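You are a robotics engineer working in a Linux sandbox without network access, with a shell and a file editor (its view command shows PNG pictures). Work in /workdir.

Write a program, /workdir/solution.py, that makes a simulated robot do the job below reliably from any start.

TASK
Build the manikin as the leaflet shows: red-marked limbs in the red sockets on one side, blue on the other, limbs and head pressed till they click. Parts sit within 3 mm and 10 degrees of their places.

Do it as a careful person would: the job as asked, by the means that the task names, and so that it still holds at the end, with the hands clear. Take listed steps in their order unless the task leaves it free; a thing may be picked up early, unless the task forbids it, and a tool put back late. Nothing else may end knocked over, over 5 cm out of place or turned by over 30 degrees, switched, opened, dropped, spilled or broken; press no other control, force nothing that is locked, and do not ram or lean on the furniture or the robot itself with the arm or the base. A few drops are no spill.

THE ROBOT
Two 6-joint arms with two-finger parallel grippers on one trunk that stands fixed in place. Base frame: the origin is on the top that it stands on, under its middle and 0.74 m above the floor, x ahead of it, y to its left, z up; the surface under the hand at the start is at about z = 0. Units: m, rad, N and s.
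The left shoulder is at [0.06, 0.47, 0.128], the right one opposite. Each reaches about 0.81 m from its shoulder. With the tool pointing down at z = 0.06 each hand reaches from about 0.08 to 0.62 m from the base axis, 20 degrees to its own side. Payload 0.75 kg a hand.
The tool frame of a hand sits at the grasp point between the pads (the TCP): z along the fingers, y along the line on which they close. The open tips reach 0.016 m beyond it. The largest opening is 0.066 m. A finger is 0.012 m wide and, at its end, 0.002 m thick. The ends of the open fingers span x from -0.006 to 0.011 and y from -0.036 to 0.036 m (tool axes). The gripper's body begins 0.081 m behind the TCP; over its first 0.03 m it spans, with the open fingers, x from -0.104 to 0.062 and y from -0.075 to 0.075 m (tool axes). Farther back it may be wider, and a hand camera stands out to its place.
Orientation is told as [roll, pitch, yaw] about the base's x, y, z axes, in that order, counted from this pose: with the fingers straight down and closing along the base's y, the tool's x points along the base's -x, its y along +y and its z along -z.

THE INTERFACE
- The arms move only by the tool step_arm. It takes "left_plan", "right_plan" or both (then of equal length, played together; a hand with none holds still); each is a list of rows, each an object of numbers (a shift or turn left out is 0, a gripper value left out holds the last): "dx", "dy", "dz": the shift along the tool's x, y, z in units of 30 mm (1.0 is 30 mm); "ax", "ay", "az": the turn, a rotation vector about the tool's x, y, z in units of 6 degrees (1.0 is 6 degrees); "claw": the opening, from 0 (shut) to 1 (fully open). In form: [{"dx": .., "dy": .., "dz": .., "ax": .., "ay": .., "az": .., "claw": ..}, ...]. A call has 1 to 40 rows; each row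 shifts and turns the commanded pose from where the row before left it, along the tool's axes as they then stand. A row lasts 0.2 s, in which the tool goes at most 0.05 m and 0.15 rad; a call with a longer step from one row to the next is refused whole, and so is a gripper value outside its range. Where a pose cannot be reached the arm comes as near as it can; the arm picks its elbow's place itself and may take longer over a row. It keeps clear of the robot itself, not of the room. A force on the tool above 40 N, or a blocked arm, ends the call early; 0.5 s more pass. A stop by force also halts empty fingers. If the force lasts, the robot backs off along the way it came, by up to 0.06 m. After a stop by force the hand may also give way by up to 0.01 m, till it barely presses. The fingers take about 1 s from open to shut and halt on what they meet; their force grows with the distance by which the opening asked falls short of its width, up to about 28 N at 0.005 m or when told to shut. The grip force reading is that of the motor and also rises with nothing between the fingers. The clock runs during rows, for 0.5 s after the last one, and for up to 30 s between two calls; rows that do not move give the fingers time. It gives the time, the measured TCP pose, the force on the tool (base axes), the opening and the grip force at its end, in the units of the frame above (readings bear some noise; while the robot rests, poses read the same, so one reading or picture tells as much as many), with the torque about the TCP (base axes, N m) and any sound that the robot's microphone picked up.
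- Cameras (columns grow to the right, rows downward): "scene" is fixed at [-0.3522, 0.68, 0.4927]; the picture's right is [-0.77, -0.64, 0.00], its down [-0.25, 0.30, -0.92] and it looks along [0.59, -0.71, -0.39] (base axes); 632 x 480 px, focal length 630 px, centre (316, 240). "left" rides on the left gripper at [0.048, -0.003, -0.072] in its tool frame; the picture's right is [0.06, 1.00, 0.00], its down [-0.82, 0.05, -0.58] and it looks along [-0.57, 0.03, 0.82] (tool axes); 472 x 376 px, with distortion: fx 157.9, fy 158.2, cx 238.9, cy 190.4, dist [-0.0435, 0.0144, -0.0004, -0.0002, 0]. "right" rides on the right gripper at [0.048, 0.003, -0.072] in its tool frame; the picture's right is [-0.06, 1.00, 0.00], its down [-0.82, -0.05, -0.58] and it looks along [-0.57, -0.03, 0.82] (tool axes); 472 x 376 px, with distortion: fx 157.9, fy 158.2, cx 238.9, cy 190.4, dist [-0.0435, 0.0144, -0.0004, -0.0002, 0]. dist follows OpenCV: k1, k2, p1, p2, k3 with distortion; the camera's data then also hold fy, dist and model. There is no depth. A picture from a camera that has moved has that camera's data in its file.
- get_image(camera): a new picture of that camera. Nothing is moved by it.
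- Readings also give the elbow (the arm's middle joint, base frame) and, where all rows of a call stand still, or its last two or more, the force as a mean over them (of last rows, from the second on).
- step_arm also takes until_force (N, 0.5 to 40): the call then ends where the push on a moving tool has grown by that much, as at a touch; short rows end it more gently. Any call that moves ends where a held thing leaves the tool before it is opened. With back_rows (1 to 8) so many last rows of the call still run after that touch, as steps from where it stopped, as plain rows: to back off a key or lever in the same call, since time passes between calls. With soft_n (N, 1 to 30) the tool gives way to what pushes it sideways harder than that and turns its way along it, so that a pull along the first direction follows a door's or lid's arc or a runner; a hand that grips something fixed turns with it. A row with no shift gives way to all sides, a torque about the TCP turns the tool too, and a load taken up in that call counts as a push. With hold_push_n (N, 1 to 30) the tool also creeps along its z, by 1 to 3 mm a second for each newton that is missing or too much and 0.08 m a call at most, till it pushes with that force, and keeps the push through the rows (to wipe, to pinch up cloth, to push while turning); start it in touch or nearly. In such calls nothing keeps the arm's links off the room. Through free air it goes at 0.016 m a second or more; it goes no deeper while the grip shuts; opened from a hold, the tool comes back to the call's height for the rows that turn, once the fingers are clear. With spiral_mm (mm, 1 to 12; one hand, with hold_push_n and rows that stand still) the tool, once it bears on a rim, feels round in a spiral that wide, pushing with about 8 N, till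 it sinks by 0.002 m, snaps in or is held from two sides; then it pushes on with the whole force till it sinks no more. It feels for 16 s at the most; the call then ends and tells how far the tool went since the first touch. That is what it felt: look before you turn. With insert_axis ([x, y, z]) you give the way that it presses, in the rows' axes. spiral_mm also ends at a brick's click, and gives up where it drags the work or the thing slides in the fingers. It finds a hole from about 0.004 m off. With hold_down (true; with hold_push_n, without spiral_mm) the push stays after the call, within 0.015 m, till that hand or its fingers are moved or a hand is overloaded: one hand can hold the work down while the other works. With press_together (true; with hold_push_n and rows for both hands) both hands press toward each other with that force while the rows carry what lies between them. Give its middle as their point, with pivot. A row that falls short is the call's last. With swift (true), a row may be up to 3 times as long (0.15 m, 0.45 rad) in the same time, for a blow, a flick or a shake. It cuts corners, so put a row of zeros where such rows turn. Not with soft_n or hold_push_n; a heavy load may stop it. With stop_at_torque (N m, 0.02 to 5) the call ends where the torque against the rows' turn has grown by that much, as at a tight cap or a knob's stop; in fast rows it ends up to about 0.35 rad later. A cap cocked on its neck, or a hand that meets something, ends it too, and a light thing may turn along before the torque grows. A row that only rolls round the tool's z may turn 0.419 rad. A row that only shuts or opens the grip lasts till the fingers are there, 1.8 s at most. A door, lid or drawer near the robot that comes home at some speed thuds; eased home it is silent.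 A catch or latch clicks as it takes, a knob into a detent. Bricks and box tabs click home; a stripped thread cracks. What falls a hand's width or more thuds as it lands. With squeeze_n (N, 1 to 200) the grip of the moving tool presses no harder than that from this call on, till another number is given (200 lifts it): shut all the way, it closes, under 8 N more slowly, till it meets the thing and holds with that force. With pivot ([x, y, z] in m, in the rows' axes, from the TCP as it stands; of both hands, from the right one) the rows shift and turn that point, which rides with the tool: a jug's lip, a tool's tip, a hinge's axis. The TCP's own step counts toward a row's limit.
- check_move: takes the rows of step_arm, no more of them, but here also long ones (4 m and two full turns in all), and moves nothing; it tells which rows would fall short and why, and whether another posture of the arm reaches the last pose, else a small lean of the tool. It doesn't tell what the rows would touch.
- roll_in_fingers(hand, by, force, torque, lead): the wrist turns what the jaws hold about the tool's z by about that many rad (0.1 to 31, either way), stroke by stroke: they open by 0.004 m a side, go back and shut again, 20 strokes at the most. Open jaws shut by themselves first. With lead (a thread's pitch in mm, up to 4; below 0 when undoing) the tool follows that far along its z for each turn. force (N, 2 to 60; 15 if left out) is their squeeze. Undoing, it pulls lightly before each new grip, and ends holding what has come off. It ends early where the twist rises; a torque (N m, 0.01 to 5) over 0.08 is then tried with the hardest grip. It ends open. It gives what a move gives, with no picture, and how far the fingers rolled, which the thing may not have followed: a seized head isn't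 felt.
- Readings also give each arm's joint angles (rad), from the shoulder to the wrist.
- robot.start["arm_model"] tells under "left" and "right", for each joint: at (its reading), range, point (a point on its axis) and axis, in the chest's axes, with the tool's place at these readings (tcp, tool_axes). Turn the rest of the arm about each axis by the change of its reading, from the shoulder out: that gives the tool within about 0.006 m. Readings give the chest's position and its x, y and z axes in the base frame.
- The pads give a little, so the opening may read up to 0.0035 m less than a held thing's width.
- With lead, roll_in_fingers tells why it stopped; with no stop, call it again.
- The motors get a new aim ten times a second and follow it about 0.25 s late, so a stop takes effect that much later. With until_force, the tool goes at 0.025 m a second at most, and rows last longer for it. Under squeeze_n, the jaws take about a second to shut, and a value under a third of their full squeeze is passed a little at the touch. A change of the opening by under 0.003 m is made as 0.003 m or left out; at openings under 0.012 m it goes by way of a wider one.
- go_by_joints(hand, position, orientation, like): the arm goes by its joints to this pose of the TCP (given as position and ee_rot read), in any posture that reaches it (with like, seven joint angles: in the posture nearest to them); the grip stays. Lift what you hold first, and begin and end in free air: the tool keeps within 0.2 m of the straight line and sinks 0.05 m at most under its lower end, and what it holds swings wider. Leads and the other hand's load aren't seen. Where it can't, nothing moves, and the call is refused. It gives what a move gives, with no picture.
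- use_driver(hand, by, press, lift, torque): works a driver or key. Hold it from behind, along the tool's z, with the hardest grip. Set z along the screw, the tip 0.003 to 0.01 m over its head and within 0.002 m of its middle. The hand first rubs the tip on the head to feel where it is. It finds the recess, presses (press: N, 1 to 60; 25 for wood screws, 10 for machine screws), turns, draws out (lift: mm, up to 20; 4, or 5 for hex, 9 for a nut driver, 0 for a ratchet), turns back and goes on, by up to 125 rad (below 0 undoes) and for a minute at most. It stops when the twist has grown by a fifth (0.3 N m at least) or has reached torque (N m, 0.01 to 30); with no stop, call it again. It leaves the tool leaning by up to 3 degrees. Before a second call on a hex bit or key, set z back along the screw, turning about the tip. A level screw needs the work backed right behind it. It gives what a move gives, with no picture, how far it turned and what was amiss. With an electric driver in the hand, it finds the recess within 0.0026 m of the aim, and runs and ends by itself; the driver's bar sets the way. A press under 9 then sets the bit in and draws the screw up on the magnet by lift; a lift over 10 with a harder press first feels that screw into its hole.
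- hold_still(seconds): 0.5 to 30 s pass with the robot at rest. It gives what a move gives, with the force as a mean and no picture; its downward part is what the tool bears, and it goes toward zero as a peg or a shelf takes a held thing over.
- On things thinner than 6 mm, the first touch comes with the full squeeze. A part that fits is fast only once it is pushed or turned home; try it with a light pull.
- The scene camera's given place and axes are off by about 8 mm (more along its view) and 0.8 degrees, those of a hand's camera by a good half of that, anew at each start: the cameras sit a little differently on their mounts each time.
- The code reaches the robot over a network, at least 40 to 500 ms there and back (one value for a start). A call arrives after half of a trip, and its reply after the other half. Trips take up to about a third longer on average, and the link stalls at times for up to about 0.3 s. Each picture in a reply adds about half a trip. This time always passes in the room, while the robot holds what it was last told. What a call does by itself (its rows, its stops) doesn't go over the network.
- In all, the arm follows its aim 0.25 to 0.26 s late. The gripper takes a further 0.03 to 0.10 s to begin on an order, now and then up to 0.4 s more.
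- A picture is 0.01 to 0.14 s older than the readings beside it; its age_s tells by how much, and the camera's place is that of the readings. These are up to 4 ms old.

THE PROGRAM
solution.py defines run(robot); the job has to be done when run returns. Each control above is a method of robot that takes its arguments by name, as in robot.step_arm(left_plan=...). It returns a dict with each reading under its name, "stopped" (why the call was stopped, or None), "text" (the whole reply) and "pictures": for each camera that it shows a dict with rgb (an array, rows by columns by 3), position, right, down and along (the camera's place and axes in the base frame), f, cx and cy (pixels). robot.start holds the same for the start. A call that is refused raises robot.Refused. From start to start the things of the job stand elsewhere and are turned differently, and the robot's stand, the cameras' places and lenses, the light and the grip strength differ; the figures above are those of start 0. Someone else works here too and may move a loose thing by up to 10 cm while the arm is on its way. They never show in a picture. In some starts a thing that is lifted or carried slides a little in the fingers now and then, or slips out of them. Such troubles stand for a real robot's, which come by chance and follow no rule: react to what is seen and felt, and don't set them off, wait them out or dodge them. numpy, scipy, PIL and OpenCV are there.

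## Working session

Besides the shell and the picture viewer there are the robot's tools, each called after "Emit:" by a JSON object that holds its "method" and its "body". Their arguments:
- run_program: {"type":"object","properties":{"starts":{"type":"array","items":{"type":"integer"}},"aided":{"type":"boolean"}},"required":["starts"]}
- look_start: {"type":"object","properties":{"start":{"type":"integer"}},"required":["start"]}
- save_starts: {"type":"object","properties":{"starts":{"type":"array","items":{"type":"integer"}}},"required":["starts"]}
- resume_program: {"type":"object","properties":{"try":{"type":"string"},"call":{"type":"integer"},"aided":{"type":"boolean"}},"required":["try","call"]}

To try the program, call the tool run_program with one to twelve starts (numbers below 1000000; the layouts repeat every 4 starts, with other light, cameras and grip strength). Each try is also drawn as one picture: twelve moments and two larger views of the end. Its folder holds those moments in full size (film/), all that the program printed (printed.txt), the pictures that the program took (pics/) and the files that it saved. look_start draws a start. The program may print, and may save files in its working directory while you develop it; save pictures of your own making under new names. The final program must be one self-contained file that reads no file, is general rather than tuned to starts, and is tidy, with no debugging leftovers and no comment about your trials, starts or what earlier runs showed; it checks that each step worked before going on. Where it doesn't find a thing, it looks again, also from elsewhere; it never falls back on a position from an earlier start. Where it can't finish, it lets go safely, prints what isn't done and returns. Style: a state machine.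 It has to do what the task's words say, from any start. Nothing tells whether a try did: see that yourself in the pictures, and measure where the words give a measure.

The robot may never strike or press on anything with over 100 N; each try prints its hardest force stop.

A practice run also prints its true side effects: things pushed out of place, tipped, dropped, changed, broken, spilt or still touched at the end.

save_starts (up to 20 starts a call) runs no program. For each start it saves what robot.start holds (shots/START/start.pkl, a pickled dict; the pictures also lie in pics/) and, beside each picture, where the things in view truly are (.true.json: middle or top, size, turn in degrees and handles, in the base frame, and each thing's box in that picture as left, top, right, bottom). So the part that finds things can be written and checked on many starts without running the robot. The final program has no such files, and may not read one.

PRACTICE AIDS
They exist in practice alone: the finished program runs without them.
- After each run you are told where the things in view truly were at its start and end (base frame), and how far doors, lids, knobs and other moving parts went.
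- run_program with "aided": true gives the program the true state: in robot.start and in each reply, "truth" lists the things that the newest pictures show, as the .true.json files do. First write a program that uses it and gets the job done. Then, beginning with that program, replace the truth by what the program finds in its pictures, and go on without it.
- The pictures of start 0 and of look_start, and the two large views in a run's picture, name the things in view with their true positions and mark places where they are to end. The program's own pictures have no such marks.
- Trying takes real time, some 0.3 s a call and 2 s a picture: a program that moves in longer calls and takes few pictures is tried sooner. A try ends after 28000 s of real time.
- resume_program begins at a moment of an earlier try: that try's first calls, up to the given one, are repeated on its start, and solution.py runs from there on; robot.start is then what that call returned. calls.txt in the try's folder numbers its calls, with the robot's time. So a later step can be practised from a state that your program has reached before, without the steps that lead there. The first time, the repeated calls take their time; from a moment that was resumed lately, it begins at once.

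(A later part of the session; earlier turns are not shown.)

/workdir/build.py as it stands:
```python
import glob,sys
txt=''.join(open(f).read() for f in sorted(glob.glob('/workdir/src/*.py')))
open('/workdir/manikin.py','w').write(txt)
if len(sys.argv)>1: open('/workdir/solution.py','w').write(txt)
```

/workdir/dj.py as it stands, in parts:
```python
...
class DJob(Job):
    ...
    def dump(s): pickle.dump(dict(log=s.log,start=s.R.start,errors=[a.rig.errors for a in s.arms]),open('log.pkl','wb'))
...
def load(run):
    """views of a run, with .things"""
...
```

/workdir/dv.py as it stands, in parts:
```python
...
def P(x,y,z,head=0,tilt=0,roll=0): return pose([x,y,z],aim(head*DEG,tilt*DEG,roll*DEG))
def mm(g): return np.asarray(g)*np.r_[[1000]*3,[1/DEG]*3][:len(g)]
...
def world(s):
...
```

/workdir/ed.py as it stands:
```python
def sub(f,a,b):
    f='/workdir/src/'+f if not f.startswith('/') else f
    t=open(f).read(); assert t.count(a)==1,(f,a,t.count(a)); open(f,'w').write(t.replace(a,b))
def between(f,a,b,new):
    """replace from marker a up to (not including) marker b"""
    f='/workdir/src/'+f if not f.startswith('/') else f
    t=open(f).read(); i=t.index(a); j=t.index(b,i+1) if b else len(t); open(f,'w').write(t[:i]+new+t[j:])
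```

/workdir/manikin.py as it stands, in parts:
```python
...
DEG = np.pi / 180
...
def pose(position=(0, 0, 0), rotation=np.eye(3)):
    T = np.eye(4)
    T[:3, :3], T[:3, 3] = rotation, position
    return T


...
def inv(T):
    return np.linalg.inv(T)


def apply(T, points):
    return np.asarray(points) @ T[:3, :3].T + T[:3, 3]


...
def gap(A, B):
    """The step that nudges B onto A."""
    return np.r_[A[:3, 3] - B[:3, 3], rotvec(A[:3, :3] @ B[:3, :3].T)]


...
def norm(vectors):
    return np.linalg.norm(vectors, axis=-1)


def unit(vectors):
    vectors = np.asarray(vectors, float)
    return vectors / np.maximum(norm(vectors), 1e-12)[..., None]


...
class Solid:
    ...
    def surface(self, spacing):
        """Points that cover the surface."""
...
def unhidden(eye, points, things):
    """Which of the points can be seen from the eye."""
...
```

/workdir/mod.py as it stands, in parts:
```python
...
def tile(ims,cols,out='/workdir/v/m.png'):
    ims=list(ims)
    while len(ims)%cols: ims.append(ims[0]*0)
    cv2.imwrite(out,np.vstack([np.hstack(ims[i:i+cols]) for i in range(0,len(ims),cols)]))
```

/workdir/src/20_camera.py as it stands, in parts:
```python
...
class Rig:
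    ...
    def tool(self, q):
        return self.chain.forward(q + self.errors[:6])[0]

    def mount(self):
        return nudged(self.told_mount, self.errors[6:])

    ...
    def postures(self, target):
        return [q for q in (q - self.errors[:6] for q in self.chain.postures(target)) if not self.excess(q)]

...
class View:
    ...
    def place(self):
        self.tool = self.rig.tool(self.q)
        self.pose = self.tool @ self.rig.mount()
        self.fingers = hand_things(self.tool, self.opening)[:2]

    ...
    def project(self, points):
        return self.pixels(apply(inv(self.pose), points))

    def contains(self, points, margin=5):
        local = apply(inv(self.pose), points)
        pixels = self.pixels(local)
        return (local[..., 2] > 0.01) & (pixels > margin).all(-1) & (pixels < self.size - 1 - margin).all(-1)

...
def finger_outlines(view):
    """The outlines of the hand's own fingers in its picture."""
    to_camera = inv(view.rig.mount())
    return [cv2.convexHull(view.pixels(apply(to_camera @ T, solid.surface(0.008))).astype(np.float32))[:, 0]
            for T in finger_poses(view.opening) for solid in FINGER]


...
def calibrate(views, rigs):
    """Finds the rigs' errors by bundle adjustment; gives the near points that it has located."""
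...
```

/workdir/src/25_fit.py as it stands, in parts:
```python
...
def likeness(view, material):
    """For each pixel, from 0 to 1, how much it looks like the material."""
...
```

Emit:
{"method": "run_program", "body": {"starts": [2,6,0,1,15,12,7,9,10,11], "aided": true}}

```text
start 2: the program ran to its end; ended at 131 s after 77 calls; force stops 0; side effects: none; picture: runs/019_start2/film.png
truly, at the start (base frame, m): manikin stand middle [0.24, -0.018, 0.149], turned -97.0 degrees; manikin pelvis middle [0.111, -0.026, 0.016], turned -107.0 degrees; manikin waist ball middle [0.105, 0.062, 0.009], turned -103.0 degrees; manikin chest middle [0.016, 0.186, 0.029], turned -102.0 degrees; manikin neck middle [0.025, -0.164, 0.008], turned -94.0 degrees; straight manikin leg middle [0.206, 0.203, 0.084], turned -107.0 degrees; bent manikin leg middle [0.232, -0.179, 0.084], turned -103.0 degrees; raised manikin arm middle [0.242, 0.313, 0.15], turned -107.0 degrees; hanging manikin arm middle [0.197, -0.297, 0.07], turned -103.0 degrees; manikin head middle [0.032, -0.23, 0.02], turned -91.0 degrees; limb holder middle [0.222, 0.245, 0.053], turned -107.0 degrees; limb holder middle [0.218, -0.235, 0.053], turned -103.0 degrees; leaflet middle [0.443, 0.067, 0.133], turned -92.0 degrees
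truly, at the end (base frame, m): manikin stand middle [0.24, -0.018, 0.149], turned -97.0 degrees; manikin pelvis middle [0.111, -0.026, 0.016], turned -107.0 degrees; manikin waist ball middle [0.105, 0.062, 0.009], turned -103.0 degrees; manikin chest middle [0.016, 0.186, 0.029], turned -102.0 degrees; manikin neck middle [0.025, -0.164, 0.008], turned -94.0 degrees; straight manikin leg middle [0.206, 0.203, 0.084], turned -107.0 degrees; bent manikin leg middle [0.232, -0.179, 0.084], turned -103.0 degrees; raised manikin arm middle [0.242, 0.313, 0.15], turned -107.0 degrees; hanging manikin arm middle [0.197, -0.297, 0.07], turned -103.0 degrees; manikin head middle [0.032, -0.23, 0.02], turned -91.0 degrees; limb holder middle [0.222, 0.245, 0.053], turned -107.0 degrees; limb holder middle [0.218, -0.235, 0.053], turned -103.0 degrees

start 6: the program ran to its end; ended at 136 s after 77 calls; force stops 0; side effects: none; picture: runs/019_start6/film.png
truly, at the start (base frame, m): manikin stand middle [0.24, -0.018, 0.149], turned -97.0 degrees; manikin pelvis middle [0.111, -0.026, 0.016], turned -107.0 degrees; manikin waist ball middle [0.105, 0.062, 0.009], turned -103.0 degrees; manikin chest middle [0.016, 0.186, 0.029], turned -102.0 degrees; manikin neck middle [0.025, -0.164, 0.008], turned -94.0 degrees; straight manikin leg middle [0.206, 0.203, 0.084], turned -107.0 degrees; bent manikin leg middle [0.232, -0.179, 0.084], turned -103.0 degrees; raised manikin arm middle [0.242, 0.313, 0.15], turned -107.0 degrees; hanging manikin arm middle [0.197, -0.297, 0.07], turned -103.0 degrees; manikin head middle [0.032, -0.23, 0.02], turned -91.0 degrees; limb holder middle [0.222, 0.245, 0.053], turned -107.0 degrees; limb holder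 middle [0.218, -0.235, 0.053], turned -103.0 degrees; leaflet middle [0.443, 0.067, 0.133], turned -92.0 degrees
truly, at the end (base frame, m): manikin stand middle [0.24, -0.018, 0.149], turned -97.0 degrees; manikin pelvis middle [0.111, -0.026, 0.016], turned -107.0 degrees; manikin waist ball middle [0.105, 0.062, 0.009], turned -103.0 degrees; manikin chest middle [0.016, 0.186, 0.029], turned -102.0 degrees; manikin neck middle [0.025, -0.164, 0.008], turned -94.0 degrees; straight manikin leg middle [0.206, 0.203, 0.084], turned -107.0 degrees; bent manikin leg middle [0.232, -0.179, 0.084], turned -103.0 degrees; raised manikin arm middle [0.242, 0.313, 0.15], turned -107.0 degrees; hanging manikin arm middle [0.197, -0.297, 0.07], turned -103.0 degrees; manikin head middle [0.032, -0.23, 0.02], turned -91.0 degrees; limb holder middle [0.222, 0.245, 0.053], turned -107.0 degrees; limb holder middle [0.218, -0.235, 0.053], turned -103.0 degrees

start 0: the program ran to its end; ended at 138 s after 77 calls; force stops 0; side effects: none; picture: runs/019_start0/film.png
truly, at the start (base frame, m): manikin stand middle [0.22, 0.08, 0.149], turned -89.0 degrees; manikin pelvis middle [0.131, -0.045, 0.016], turned -117.0 degrees; manikin waist ball middle [0.079, 0.071, 0.009], turned -81.0 degrees; manikin chest middle [0.04, 0.226, 0.029], turned -58.0 degrees; manikin neck middle [0.156, -0.145, 0.008], turned -112.0 degrees; straight manikin leg middle [0.27, 0.218, 0.084], turned -85.0 degrees; bent manikin leg middle [0.244, -0.094, 0.084], turned -91.0 degrees; raised manikin arm middle [0.261, 0.333, 0.15], turned -85.0 degrees; hanging manikin arm middle [0.235, -0.216, 0.07], turned -91.0 degrees; manikin head middle [0.047, -0.185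, 0.02], turned -123.0 degrees; leaflet middle [0.485, 0.155, 0.133], turned -88.0 degrees; limb holder middle [0.242, -0.151, 0.053], turned -91.0 degrees; limb holder middle [0.268, 0.263, 0.053], turned -85.0 degrees
truly, at the end (base frame, m): manikin stand middle [0.22, 0.08, 0.149], turned -89.0 degrees; manikin pelvis middle [0.131, -0.045, 0.016], turned -117.0 degrees; manikin waist ball middle [0.079, 0.071, 0.009], turned -81.0 degrees; manikin chest middle [0.04, 0.226, 0.029], turned -58.0 degrees; manikin neck middle [0.156, -0.145, 0.008], turned -112.0 degrees; straight manikin leg middle [0.27, 0.218, 0.084], turned -85.0 degrees; bent manikin leg middle [0.244, -0.094, 0.084], turned -91.0 degrees; raised manikin arm middle [0.261, 0.333, 0.15], turned -85.0 degrees; hanging manikin arm middle [0.235, -0.216, 0.07], turned -91.0 degrees; manikin head middle [0.047, -0.185, 0.02], turned -123.0 degrees; limb holder middle [0.268, 0.263, 0.053], turned -85.0 degrees; ink pad middle [0.065, -0.72, 0.147], turned -90.0 degrees; leaflet middle [0.485, 0.155, 0.133], turned -88.0 degrees

start 1: the program ran to its end; ended at 128 s after 77 calls; force stops 0; side effects: none; picture: runs/019_start1/film.png
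truly, at the start (base frame, m): manikin stand middle [0.299, 0.053, 0.149], turned -72.0 degrees; manikin pelvis middle [0.15, 0.027, 0.016], turned -83.0 degrees; manikin chest middle [0.039, 0.165, 0.029], turned -53.0 degrees; manikin neck middle [0.131, -0.047, 0.008], turned -103.0 degrees; straight manikin leg middle [0.332, 0.247, 0.084], turned -69.0 degrees; bent manikin leg middle [0.338, -0.088, 0.084], turned -121.0 degrees; raised manikin arm middle [0.293, 0.356, 0.15], turned -69.0 degrees; hanging manikin arm middle [0.267, -0.188, 0.07], turned -121.0 degrees; manikin head middle [0.048, -0.128, 0.02], turned -117.0 degrees; limb holder middle [0.306, -0.135, 0.053], turned -121.0 degrees; leaflet middle [0.532, 0.031, 0.133], turned -88.0 degrees; limb holder middle [0.318, 0.29, 0.053], turned -69.0 degrees
truly, at the end (base frame, m): manikin stand middle [0.299, 0.053, 0.149], turned -72.0 degrees; manikin pelvis middle [0.15, 0.027, 0.016], turned -83.0 degrees; manikin waist ball middle [0.071, 0.064, 0.009], turned -104.0 degrees; manikin chest middle [0.039, 0.165, 0.029], turned -53.0 degrees; manikin neck middle [0.131, -0.047, 0.008], turned -103.0 degrees; straight manikin leg middle [0.332, 0.247, 0.084], turned -69.0 degrees; bent manikin leg middle [0.338, -0.088, 0.084], turned -121.0 degrees; raised manikin arm middle [0.293, 0.356, 0.15], turned -69.0 degrees; hanging manikin arm middle [0.267, -0.188, 0.07], turned -121.0 degrees; manikin head middle [0.048, -0.128, 0.02], turned -117.0 degrees; limb holder middle [0.318, 0.29, 0.053], turned -69.0 degrees

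start 15: the program ran to its end; ended at 146 s after 77 calls; force stops 0; side effects: none; picture: runs/019_start15/film.png
truly, at the start (base frame, m): manikin stand middle [0.282, 0.024, 0.149], turned -93.0 degrees; manikin pelvis middle [0.166, -0.008, 0.016], turned -77.0 degrees; manikin waist ball middle [0.108, 0.078, 0.009], turned -115.0 degrees; manikin chest middle [0.154, 0.269, 0.029], turned -79.0 degrees; manikin neck middle [0.164, -0.104, 0.008], turned -115.0 degrees; straight manikin leg middle [0.316, 0.171, 0.084], turned -56.0 degrees; bent manikin leg middle [0.287, -0.147, 0.084], turned -114.0 degrees; raised manikin arm middle [0.254, 0.268, 0.15], turned -56.0 degrees; hanging manikin arm middle [0.231, -0.256, 0.07], turned -114.0 degrees; manikin head middle [0.152, -0.272, 0.02], turned -74.0 degrees; leaflet middle [0.509, 0.065, 0.133], turned -87.0 degrees; limb holder middle [0.262, -0.198, 0.053], turned -114.0 degrees; limb holder middle [0.293, 0.209, 0.053], turned -56.0 degrees
truly, at the end (base frame, m): manikin stand middle [0.282, 0.024, 0.149], turned -93.0 degrees; manikin pelvis middle [0.166, -0.008, 0.016], turned -77.0 degrees; manikin waist ball middle [0.108, 0.078, 0.009], turned -115.0 degrees; manikin chest middle [0.154, 0.269, 0.029], turned -79.0 degrees; manikin neck middle [0.164, -0.104, 0.008], turned -115.0 degrees; straight manikin leg middle [0.316, 0.171, 0.084], turned -56.0 degrees; bent manikin leg middle [0.287, -0.147, 0.084], turned -114.0 degrees; raised manikin arm middle [0.254, 0.268, 0.15], turned -56.0 degrees; hanging manikin arm middle [0.231, -0.256, 0.07], turned -114.0 degrees; manikin head middle [0.152, -0.272, 0.02], turned -74.0 degrees; ink pad middle [0.065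, -0.72, 0.147], turned -90.0 degrees; limb holder middle [0.293, 0.209, 0.053], turned -56.0 degrees; limb holder middle [0.262, -0.198, 0.053], turned -114.0 degrees

start 12: the program ran to its end; ended at 127 s after 77 calls; force stops 0; side effects: none; picture: runs/019_start12/film.png
truly, at the start (base frame, m): manikin stand middle [0.22, 0.08, 0.149], turned -89.0 degrees; manikin pelvis middle [0.131, -0.045, 0.016], turned -117.0 degrees; manikin waist ball middle [0.079, 0.071, 0.009], turned -81.0 degrees; manikin chest middle [0.04, 0.226, 0.029], turned -58.0 degrees; manikin neck middle [0.156, -0.145, 0.008], turned -112.0 degrees; straight manikin leg middle [0.27, 0.218, 0.084], turned -85.0 degrees; bent manikin leg middle [0.244, -0.094, 0.084], turned -91.0 degrees; raised manikin arm middle [0.261, 0.333, 0.15], turned -85.0 degrees; hanging manikin arm middle [0.235, -0.216, 0.07], turned -91.0 degrees; manikin head middle [0.047, -0.185, 0.02], turned -123.0 degrees; leaflet middle [0.485, 0.155, 0.133], turned -88.0 degrees; limb holder middle [0.242, -0.151, 0.053], turned -91.0 degrees; limb holder middle [0.268, 0.263, 0.053], turned -85.0 degrees
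truly, at the end (base frame, m): manikin stand middle [0.22, 0.08, 0.149], turned -89.0 degrees; manikin pelvis middle [0.131, -0.045, 0.016], turned -117.0 degrees; manikin waist ball middle [0.079, 0.071, 0.009], turned -81.0 degrees; manikin chest middle [0.04, 0.226, 0.029], turned -58.0 degrees; manikin neck middle [0.156, -0.145, 0.008], turned -112.0 degrees; straight manikin leg middle [0.27, 0.218, 0.084], turned -85.0 degrees; bent manikin leg middle [0.244, -0.094, 0.084], turned -91.0 degrees; raised manikin arm middle [0.261, 0.333, 0.15], turned -85.0 degrees; hanging manikin arm middle [0.235, -0.216, 0.07], turned -91.0 degrees; manikin head middle [0.047, -0.185, 0.02], turned -123.0 degrees; limb holder middle [0.268, 0.263, 0.053], turned -85.0 degrees; leaflet middle [0.485, 0.155, 0.133], turned -88.0 degrees

start 7: the program ran to its end; ended at 135 s after 77 calls; force stops 0; side effects: none; picture: runs/019_start7/film.png
truly, at the start (base frame, m): manikin stand middle [0.282, 0.024, 0.149], turned -93.0 degrees; manikin pelvis middle [0.166, -0.008, 0.016], turned -77.0 degrees; manikin waist ball middle [0.108, 0.078, 0.009], turned -115.0 degrees; manikin chest middle [0.154, 0.269, 0.029], turned -79.0 degrees; manikin neck middle [0.164, -0.104, 0.008], turned -115.0 degrees; straight manikin leg middle [0.316, 0.171, 0.084], turned -56.0 degrees; bent manikin leg middle [0.287, -0.147, 0.084], turned -114.0 degrees; raised manikin arm middle [0.254, 0.268, 0.15], turned -56.0 degrees; hanging manikin arm middle [0.231, -0.256, 0.07], turned -114.0 degrees; manikin head middle [0.152, -0.272, 0.02], turned -74.0 degrees; leaflet middle [0.509, 0.065, 0.133], turned -87.0 degrees; limb holder middle [0.293, 0.209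, 0.053], turned -56.0 degrees; limb holder middle [0.262, -0.198, 0.053], turned -114.0 degrees
truly, at the end (base frame, m): manikin stand middle [0.282, 0.024, 0.149], turned -93.0 degrees; manikin pelvis middle [0.166, -0.008, 0.016], turned -77.0 degrees; manikin waist ball middle [0.108, 0.078, 0.009], turned -115.0 degrees; manikin chest middle [0.154, 0.269, 0.029], turned -79.0 degrees; manikin neck middle [0.164, -0.104, 0.008], turned -115.0 degrees; straight manikin leg middle [0.316, 0.171, 0.084], turned -56.0 degrees; bent manikin leg middle [0.287, -0.147, 0.084], turned -114.0 degrees; raised manikin arm middle [0.254, 0.268, 0.15], turned -56.0 degrees; hanging manikin arm middle [0.231, -0.256, 0.07], turned -114.0 degrees; manikin head middle [0.152, -0.272, 0.02], turned -74.0 degrees; limb holder middle [0.293, 0.209, 0.053], turned -56.0 degrees; limb holder middle [0.262, -0.198, 0.053], turned -114.0 degrees

start 9: the program ran to its end; ended at 159 s after 77 calls; force stops 0; side effects: none; picture: runs/019_start9/film.png
truly, at the start (base frame, m): manikin stand middle [0.299, 0.053, 0.149], turned -72.0 degrees; manikin pelvis middle [0.15, 0.027, 0.016], turned -83.0 degrees; manikin chest middle [0.039, 0.165, 0.029], turned -53.0 degrees; manikin neck middle [0.131, -0.047, 0.008], turned -103.0 degrees; straight manikin leg middle [0.332, 0.247, 0.084], turned -69.0 degrees; bent manikin leg middle [0.338, -0.088, 0.084], turned -121.0 degrees; raised manikin arm middle [0.294, 0.356, 0.15], turned -69.0 degrees; hanging manikin arm middle [0.267, -0.188, 0.07], turned -121.0 degrees; manikin head middle [0.048, -0.128, 0.02], turned -117.0 degrees; leaflet middle [0.532, 0.031, 0.133], turned -88.0 degrees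; limb holder middle [0.318, 0.29, 0.053], turned -69.0 degrees; limb holder middle [0.306, -0.135, 0.053], turned -121.0 degrees
truly, at the end (base frame, m): manikin stand middle [0.299, 0.053, 0.149], turned -72.0 degrees; manikin pelvis middle [0.15, 0.027, 0.016], turned -83.0 degrees; manikin waist ball middle [0.071, 0.064, 0.009], turned -104.0 degrees; manikin chest middle [0.039, 0.165, 0.029], turned -53.0 degrees; manikin neck middle [0.131, -0.047, 0.008], turned -103.0 degrees; straight manikin leg middle [0.332, 0.247, 0.084], turned -69.0 degrees; bent manikin leg middle [0.338, -0.088, 0.084], turned -121.0 degrees; raised manikin arm middle [0.294, 0.356, 0.15], turned -69.0 degrees; hanging manikin arm middle [0.267, -0.188, 0.07], turned -121.0 degrees; manikin head middle [0.048, -0.128, 0.02], turned -117.0 degrees; limb holder middle [0.318, 0.29, 0.053], turned -69.0 degrees

start 10: the program ran to its end; ended at 127 s after 77 calls; force stops 0; side effects: none; picture: runs/019_start10/film.png
truly, at the start (base frame, m): manikin stand middle [0.24, -0.018, 0.149], turned -97.0 degrees; manikin pelvis middle [0.111, -0.026, 0.016], turned -107.0 degrees; manikin waist ball middle [0.105, 0.062, 0.009], turned -103.0 degrees; manikin chest middle [0.016, 0.186, 0.029], turned -102.0 degrees; manikin neck middle [0.025, -0.164, 0.008], turned -94.0 degrees; straight manikin leg middle [0.206, 0.203, 0.084], turned -107.0 degrees; bent manikin leg middle [0.232, -0.179, 0.084], turned -103.0 degrees; raised manikin arm middle [0.242, 0.313, 0.15], turned -107.0 degrees; hanging manikin arm middle [0.197, -0.297, 0.07], turned -103.0 degrees; manikin head middle [0.032, -0.23, 0.02], turned -91.0 degrees; limb holder middle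 [0.218, -0.235, 0.053], turned -103.0 degrees; limb holder middle [0.222, 0.245, 0.053], turned -107.0 degrees; ink pad middle [0.015, -0.77, 0.147], turned -90.0 degrees; leaflet middle [0.443, 0.067, 0.133], turned -92.0 degrees
truly, at the end (base frame, m): manikin stand middle [0.24, -0.018, 0.149], turned -97.0 degrees; manikin pelvis middle [0.111, -0.026, 0.016], turned -107.0 degrees; manikin waist ball middle [0.105, 0.062, 0.009], turned -103.0 degrees; manikin chest middle [0.016, 0.186, 0.029], turned -102.0 degrees; manikin neck middle [0.025, -0.164, 0.008], turned -94.0 degrees; straight manikin leg middle [0.206, 0.203, 0.084], turned -107.0 degrees; bent manikin leg middle [0.232, -0.179, 0.084], turned -103.0 degrees; raised manikin arm middle [0.242, 0.313, 0.15], turned -107.0 degrees; hanging manikin arm middle [0.197, -0.297, 0.07], turned -103.0 degrees; manikin head middle [0.032, -0.23, 0.02], turned -91.0 degrees; limb holder middle [0.222, 0.245, 0.053], turned -107.0 degrees; limb holder middle [0.218, -0.235, 0.053], turned -103.0 degrees

start 11: the program ran to its end; ended at 127 s after 77 calls; force stops 0; side effects: none; picture: runs/019_start11/film.png
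truly, at the start (base frame, m): manikin stand middle [0.282, 0.024, 0.149], turned -93.0 degrees; manikin pelvis middle [0.166, -0.008, 0.016], turned -77.0 degrees; manikin waist ball middle [0.108, 0.078, 0.009], turned -115.0 degrees; manikin chest middle [0.154, 0.269, 0.029], turned -79.0 degrees; manikin neck middle [0.164, -0.104, 0.008], turned -115.0 degrees; straight manikin leg middle [0.316, 0.171, 0.084], turned -56.0 degrees; bent manikin leg middle [0.287, -0.147, 0.084], turned -114.0 degrees; raised manikin arm middle [0.254, 0.268, 0.15], turned -56.0 degrees; hanging manikin arm middle [0.231, -0.256, 0.07], turned -114.0 degrees; manikin head middle [0.152, -0.272, 0.02], turned -74.0 degrees; leaflet middle [0.509, 0.065, 0.133], turned -87.0 degrees; limb holder middle [0.262, -0.198, 0.053], turned -114.0 degrees; limb holder middle [0.293, 0.209, 0.053], turned -56.0 degrees
truly, at the end (base frame, m): manikin stand middle [0.282, 0.024, 0.149], turned -93.0 degrees; manikin pelvis middle [0.166, -0.008, 0.016], turned -77.0 degrees; manikin waist ball middle [0.108, 0.078, 0.009], turned -115.0 degrees; manikin chest middle [0.154, 0.269, 0.029], turned -79.0 degrees; manikin neck middle [0.164, -0.104, 0.008], turned -115.0 degrees; straight manikin leg middle [0.316, 0.171, 0.084], turned -56.0 degrees; bent manikin leg middle [0.287, -0.147, 0.084], turned -114.0 degrees; raised manikin arm middle [0.254, 0.268, 0.15], turned -56.0 degrees; hanging manikin arm middle [0.231, -0.256, 0.07], turned -114.0 degrees; manikin head middle [0.152, -0.272, 0.02], turned -74.0 degrees; limb holder middle [0.293, 0.209, 0.053], turned -56.0 degrees; limb holder middle [0.262, -0.198, 0.053], turned -114.0 degrees
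```

```bash
cd /workdir; tail -n 4 runs/019_*/out.txt | cut -c1-150
```

```text
==> runs/019_start0/out.txt <==
24 137.6 114.9054651260376

==> runs/019_start1/out.txt <==
24 127.9 108.38470554351807

==> runs/019_start10/out.txt <==
24 127.0 109.46556901931763

==> runs/019_start11/out.txt <==
24 127.0 107.82279992103577

==> runs/019_start12/out.txt <==
24 127.1 106.47390055656433

==> runs/019_start15/out.txt <==
24 145.5 120.01117539405823

==> runs/019_start2/out.txt <==
24 131.1 108.20930600166321

==> runs/019_start6/out.txt <==
24 135.9 113.95624804496765

==> runs/019_start7/out.txt <==
24 134.8 115.28114438056946

==> runs/019_start9/out.txt <==
24 159.2 127.3308174610138
```

```bash
cd /workdir; export OMP_NUM_THREADS=1; cat > sv.py <<'E'
from dj import *
STARTS=[2,6,0,1,15,12,7,9,10,11]
def survey(s,run='019'):
    V=list(load(f'{run}_start{s}').values())[:24]; rigs=[V[0].rig,V[-1].rig]; f=f'/workdir/runs/{run}_start{s}/cal.pkl'
    if not os.path.exists(f):
        for r in rigs: r.errors=np.zeros(12)
        for v in V: v.place()
        t=time.time(); pts=calibrate(V,rigs); print(s,len(pts),'%.1fs'%(time.time()-t)); pickle.dump(([r.errors for r in rigs],pts),open(f,'wb'))
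    E,pts=pickle.load(open(f,'rb'))
    for r,e in zip(rigs,E): r.errors=e
    for v in V: v.place()
    return V,rigs,pts
if __name__=='__main__':
  for s in STARTS:
    V,rigs,pts=survey(s)
    if s in(2,6):
        cal=pickle.load(open(f'cal{s}.pkl','rb'))
        for r,m in zip(rigs,(1,-1)):
            print(r.errors[:6]/DEG,r.errors[6:9]*1e3,r.errors[9:]/DEG); ref=copy(r); ref.errors=cal[r.side][0]; print(ref.errors[:6]/DEG,ref.errors[6:9]*1e3,ref.errors[9:]/DEG)
            for p in [(.24,0,.09,-60,60),(.24,0,.3,-70,40),(.05,.2,.04,-130,40)]:
                q=r.postures(P(p[0],m*p[1],p[2],m*p[3],p[4]))[0]; print('   ',mm(gap(r.tool(q),ref.tool(q))),mm(gap(r.tool(q)@r.mount(),ref.tool(q)@ref.mount())))
E
python sv.py; python -c "
from dj import *
from mod import tile
V=list(load('019_start10').values())
tile([cv2.resize(v.rgb[::-1,::-1,::-1],None,fx=.5,fy=.5,interpolation=cv2.INTER_AREA) for v in V],6)"
```

```text
2 210 4.6s
[-0.15  0.35 -0.37 -0.01  1.14 -2.11] [ 2.9   3.17 -0.33] [0.12 0.12 0.15]
[-0.23  0.43 -0.38 -0.02  1.09 -2.08] [3.82 3.07 0.1 ] [0.07 0.02 0.15]
    [-0.53 -0.27  0.75 -0.09 -0.07 -0.06] [-0.31 -0.27  1.6  -0.01  0.01 -0.11]
    [-0.83  0.09  0.51 -0.02 -0.01 -0.1 ] [-0.45 -0.22  1.4   0.07  0.06 -0.14]
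    [-0.51 -0.02  0.37 -0.08  0.01 -0.12] [-0.57 -0.5   1.19  0.03 -0.03 -0.16]
[-0.7   0.08  0.19  2.43 -0.17  0.85] [ 0.15  6.27 -3.93] [-0.48 -0.46  0.  ]
[-0.73  0.19  0.11  2.43 -0.15  0.83] [ 0.75  6.5  -3.69] [-0.43 -0.55 -0.  ]
    [-0.41 -0.24  0.41  0.03  0.02  0.03] [-0.13 -0.31  1.04 -0.04  0.09  0.07]
    [-0.44 -0.31  0.44  0.05 -0.01  0.02] [-0.1  -0.14  0.94 -0.02  0.06  0.04]
    [-0.24 -0.32  0.14  0.02 -0.02  0.01] [-0.26  0.06  0.7  -0.07 -0.05  0.03]
6 162 4.1s
[-0.1   0.44 -0.45  0.02  1.18 -2.14] [ 2.58 -4.29 -1.  ] [0.13 0.48 0.24]
[-0.23  0.52 -0.43 -0.    1.09 -2.1 ] [ 3.19 -5.44 -0.67] [-0.01  0.45  0.25]
    [-0.85 -0.59  1.1  -0.15 -0.11 -0.1 ] [ 0.28  0.04  1.51 -0.15 -0.02 -0.22]
    [-1.37 -0.01  0.66 -0.   -0.01 -0.17] [ 0.02  0.27  1.3  -0.01  0.11 -0.25]
    [-0.86 -0.15  0.57 -0.11  0.03 -0.2 ] [ 0.12 -1.2   1.05 -0.01  0.1  -0.28]
[-0.67  0.07  0.09  2.43 -0.09  0.92] [ 3.83 -2.7  -3.73] [0.12 0.12 0.12]
[-0.75  0.22  0.07  2.47 -0.14  0.89] [ 4.18 -3.23 -4.04] [0.06 0.06 0.12]
    [-0.58  0.31  1.38  0.17 -0.07  0.07] [-0.72  0.93  1.24  0.1  -0.07  0.02]
    [-0.8  -0.36  1.12  0.08 -0.05  0.05] [-1.09  0.19  0.97  0.01 -0.07  0.02]
    [-0.48 -0.    0.6   0.1  -0.02  0.11] [-1.07  0.07  0.48  0.09 -0.09  0.08]
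0 150 3.8s
1 176 4.3s
15 190 4.1s
12 207 3.6s
7 185 3.1s
9 198 3.9s
10 258 3.8s
11 137 3.7s
```

View /workdir/v/m.png

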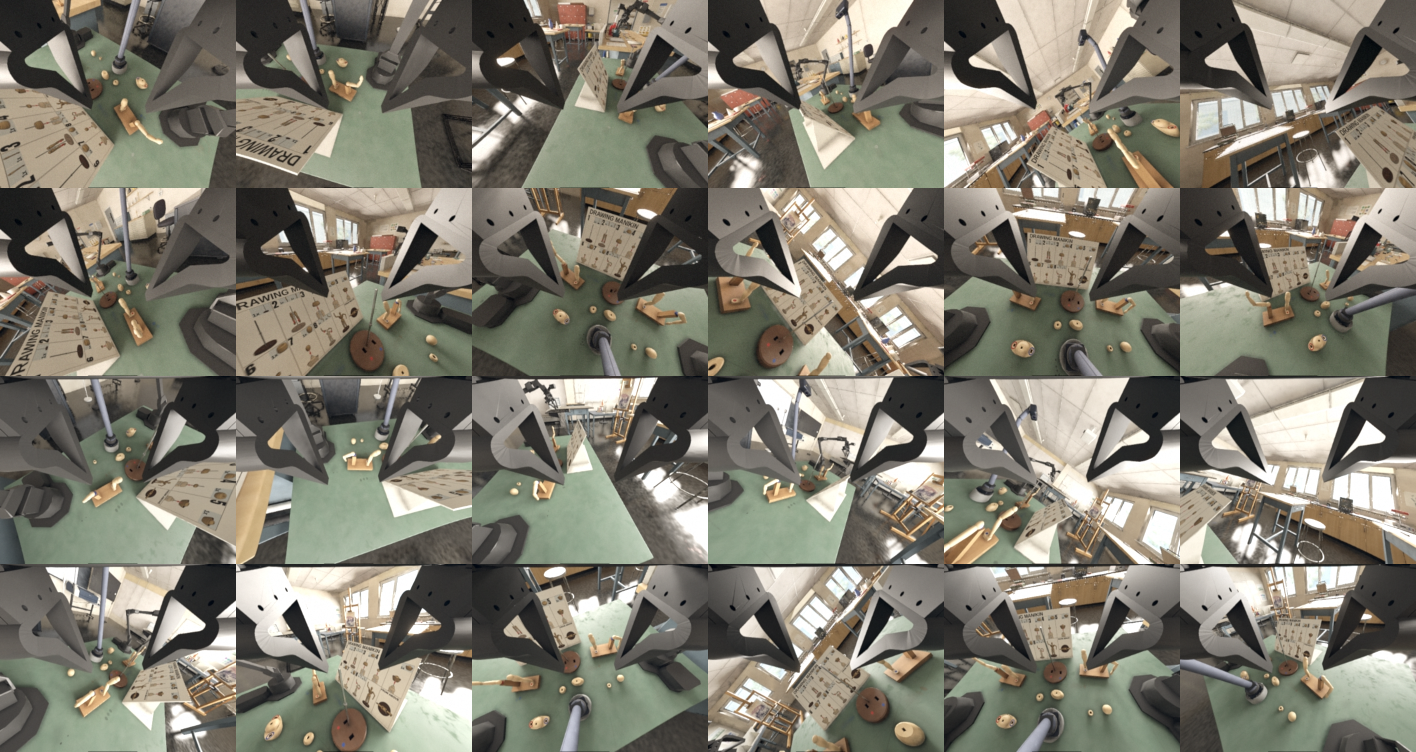

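```bash
cd /workdir; export OMP_NUM_THREADS=1; cat > col.py <<'E'
from sv import *
def world4(s):
    import dev
    W=world(s%4+4*(s%4==1)) ; return W
def pix(v,thing,scene,mat):
    pts=np.vstack([x.surface(.006) for x in thing.solids if x.material==mat]); pts=apply(thing.pose,pts)
    m=np.zeros((376,472),np.uint8)
    for x in thing.solids:
        if x.material==mat and v.contains(apply(thing.pose,x.middle)): cv2.fillConvexPoly(m,cv2.convexHull(np.round(v.project(apply(thing.pose,x.vertices))).astype(np.int32)),1)
    m=cv2.erode(m,np.ones((3,3))); pts=pts[v.contains(pts)]; p=np.round(v.project(pts)).astype(int); k=m[p[:,1],p[:,0]]>0; pts,p=pts[k],p[k]
    if not len(p): return np.zeros((0,3))
    p=p[unhidden(v.pose[:3,3],pts,scene+v.fingers)]; return v.rgb[p[:,1],p[:,0]]
if __name__=='__main__':
  for s in STARTS:
    V,rigs,pts=survey(s); W=world4(s); sc=list(W.values())
    G=np.array([(x,y,0) for x in np.arange(0,.4,.02) for y in np.arange(-.35,.35,.02)])
    for r in rigs:
        D={k:[] for k in('table','wood','holder','base')}
        for v in V:
            if v.rig is not r: continue
            g=G[v.contains(G)]; g=g[unhidden(v.pose[:3,3],g,sc+v.fingers)]; p=np.round(v.project(g)).astype(int); D['table'].append(v.rgb[p[:,1],p[:,0]])
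            for n,m in(('chest','wood'),('pelvis','wood'),('head','wood'),('red holder','holder'),('blue holder','holder'),('stand','base')): D[m].append(pix(v,W[n],sc,m))
        o=[]
        for k,x in D.items():
            x=np.vstack(x); L=np.log(x+10.); ab=np.c_[L[:,0]-L[:,1],L[:,1]-L[:,2]]; q=np.percentile(ab,[10,50,90],axis=0)
            o.append('%s %3d %5.2f %5.2f ±%.2f %.2f'%(k[0],np.median(x[:,1]),*q[1],*(q[2]-q[0])/2))
        print('%2d'%s,r.side[0],' | '.join(o))
E
python col.py
```

```text
 2 l t 104 -0.14  0.13 ±0.03 0.03 | w 147  0.09  0.22 ±0.04 0.05 | h 112  0.19  0.29 ±0.05 0.06 | b  66  0.20  0.18 ±0.06 0.04
 2 r t 108 -0.10  0.14 ±0.04 0.03 | w 154  0.12  0.22 ±0.04 0.05 | h 121  0.21  0.28 ±0.06 0.07 | b  69  0.25  0.20 ±0.07 0.04
 6 l t 107 -0.13  0.11 ±0.04 0.03 | w 156  0.10  0.21 ±0.05 0.05 | h 115  0.20  0.27 ±0.05 0.07 | b  64  0.21  0.15 ±0.06 0.05
 6 r t 115 -0.17  0.09 ±0.04 0.03 | w 163  0.06  0.18 ±0.03 0.04 | h 130  0.14  0.23 ±0.06 0.06 | b  68  0.18  0.15 ±0.08 0.04
 0 l t 104 -0.11  0.14 ±0.03 0.03 | w 109  0.13  0.25 ±0.06 0.09 | h  75  0.23  0.29 ±0.08 0.08 | b  47  0.24  0.18 ±0.07 0.06
 0 r t  98 -0.08  0.16 ±0.04 0.03 | w  99  0.15  0.25 ±0.06 0.08 | h  82  0.24  0.29 ±0.07 0.07 | b  42  0.28  0.20 ±0.07 0.06
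 1 l t 108 -0.07  0.21 ±0.03 0.03 | w 148  0.16  0.29 ±0.06 0.06 | h 111  0.26  0.35 ±0.07 0.09 | b  58  0.29  0.25 ±0.06 0.05
 1 r t  90  0.03  0.27 ±0.04 0.04 | w 111  0.27  0.36 ±0.05 0.06 | h  94  0.35  0.40 ±0.07 0.09 | b  47  0.37  0.30 ±0.07 0.07
15 l t 109 -0.05  0.19 ±0.04 0.04 | w 154  0.14  0.25 ±0.06 0.08 | h 109  0.25  0.34 ±0.07 0.08 | b  63  0.28  0.24 ±0.07 0.06
15 r t 107 -0.13  0.15 ±0.03 0.03 | w 153  0.07  0.22 ±0.05 0.07 | h 110  0.17  0.29 ±0.08 0.08 | b  63  0.22  0.20 ±0.06 0.04
12 l t 131 -0.09  0.17 ±0.03 0.04 | w 173  0.11  0.24 ±0.06 0.07 | h 116  0.22  0.32 ±0.07 0.08 | b  82  0.24  0.23 ±0.07 0.06
12 r t 122 -0.15  0.13 ±0.04 0.04 | w 157  0.05  0.20 ±0.05 0.07 | h 116  0.13  0.27 ±0.07 0.07 | b  76  0.19  0.21 ±0.08 0.05
 7 l t  88 -0.07  0.16 ±0.03 0.03 | w 131  0.15  0.23 ±0.06 0.08 | h  94  0.27  0.31 ±0.07 0.09 | b  46  0.29  0.19 ±0.06 0.05
 7 r t  88 -0.05  0.18 ±0.04 0.03 | w 125  0.18  0.26 ±0.05 0.06 | h  99  0.27  0.31 ±0.07 0.08 | b  47  0.30  0.22 ±0.06 0.04
 9 l t 121 -0.15  0.12 ±0.03 0.03 | w 157  0.08  0.21 ±0.04 0.05 | h 129  0.16  0.26 ±0.06 0.08 | b  66  0.20  0.18 ±0.06 0.04
 9 r t 107 -0.17  0.09 ±0.04 0.04 | w 134  0.06  0.19 ±0.04 0.05 | h 116  0.14  0.23 ±0.06 0.08 | b  58  0.17  0.14 ±0.08 0.06
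10 l t 105 -0.06  0.18 ±0.04 0.03 | w 154  0.15  0.27 ±0.04 0.05 | h 118  0.25  0.33 ±0.05 0.06 | b  64  0.28  0.22 ±0.06 0.05
10 r t 122 -0.09  0.15 ±0.04 0.03 | w 172  0.13  0.24 ±0.04 0.05 | h 142  0.22  0.29 ±0.07 0.06 | b  73  0.26  0.20 ±0.07 0.04
11 l t  97 -0.06  0.18 ±0.04 0.04 | w 139  0.16  0.25 ±0.07 0.09 | h  90  0.26  0.33 ±0.09 0.09 | b  41  0.30  0.21 ±0.07 0.06
11 r t  98 -0.08  0.17 ±0.04 0.04 | w 135  0.14  0.25 ±0.06 0.08 | h  88  0.24  0.31 ±0.10 0.10 | b  43  0.28  0.21 ±0.07 0.06
```

```bash
cd /workdir; export OMP_NUM_THREADS=1; python - <<'E'
from ed import *
between('25_fit.py','COLOURS = {','VIEW_SPREAD','''COLOURS = {"wood": (0.14, 0.27, 0.11, 0.15), "holder": (0.27, 0.34, 0.15, 0.18), "base": (0.29, 0.21, 0.15, 0.14),
           "metal": (0.01, 0.05, 0.1, 0.1)}
TABLE_COLOUR = (-0.10, 0.15)
''')
E
cat > src/27_find.py <<'E'


# ---------------------------------------------------------------- finding things on the table

CELL = 0.005
FIELD = np.array([(-0.2, -0.5, CELL), (0.6, 0.5, 0.16)])       # corners of the space that is searched


def free_pixels(view):
    """1 where the picture is not filled by the hand's own fingers."""
    mask = np.ones(view.rgb.shape[:2], np.float32)
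    for corners in finger_outlines(view):
        cv2.fillConvexPoly(mask, np.round(corners).astype(np.int32), 0)
    return mask


def measure_cast(views):
    """The tint of one camera's views, from the colour of the table."""
    points = np.mgrid[0:0.4:0.01, -0.35:0.35:0.01, 0:1].reshape(3, -1).T
    logs = []
    for view in views:
        x, y = np.round(view.project(points[view.contains(points)])).astype(int).T
        logs.append(np.log(view.rgb[y, x][free_pixels(view)[y, x] > 0] + 10.0))
    tints = -np.diff(np.vstack(logs))
    return np.median(tints[tints[:, 0] < np.quantile(tints[:, 0], 0.8)], 0) - TABLE_COLOUR


def agreement(views, points):
    """For a 2-D array of points, the share of the views in which each looks wooden, red and blue."""
    total = np.zeros((*points.shape[:2], 4), np.float32)
    for view in views:
        wooden = np.max([likeness(view, material) for material in ("wood", "holder", "base")], 0)
        layers = np.dstack([wooden, likeness(view, "red"), likeness(view, "blue"), np.ones_like(wooden)]) * free_pixels(view)[..., None]
        local = apply(inv(view.pose), points).astype(np.float32)
        pixels = view.pixels(local).astype(np.float32)
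        total += cv2.remap(layers, pixels, None, cv2.INTER_LINEAR) * (np.maximum(unit(local)[..., 2:] - 0.3, 0) / norm(local)[..., None] ** 2)
    return total[..., :3] / (total[..., 3:] + 1.5)
E
python build.py; python - <<'E'
from sv import *
from mod import tile
ims=[]
for s in (0,15):
    V,rigs,pts=survey(s)
    for r in rigs: r.cast=measure_cast([v for v in V if v.rig is r]); print(r.cast)
    for z in (.008,.02,.043,.1):
        G=np.moveaxis(np.mgrid[.55:-.1:-.0025,.43:-.43:-.0025,0:1][...,0],0,-1)+(0,0,z); t=time.time(); A=agreement(V,G)
        im=np.dstack([A[...,0]*.6+A[...,2]*1.2,A[...,0]*.6,A[...,0]*.6+A[...,1]*1.2]); im=np.clip(im*255,0,255).astype(np.uint8).copy()
        for p in pts[abs(pts[:,2]-.13)<.15] if z==.1 else []: cv2.circle(im,(int((.43-p[1])/.0025),int((.55-p[0])/.0025)),1,(0,255,0),-1)
        ims.append(im)
print(time.time()-t); tile(ims,4)
E
```

```text
[-0.0068 -0.0091]
[0.0223 0.0068]
[0.0508 0.0448]
[-0.0319  0.0015]
0.30221104621887207
```

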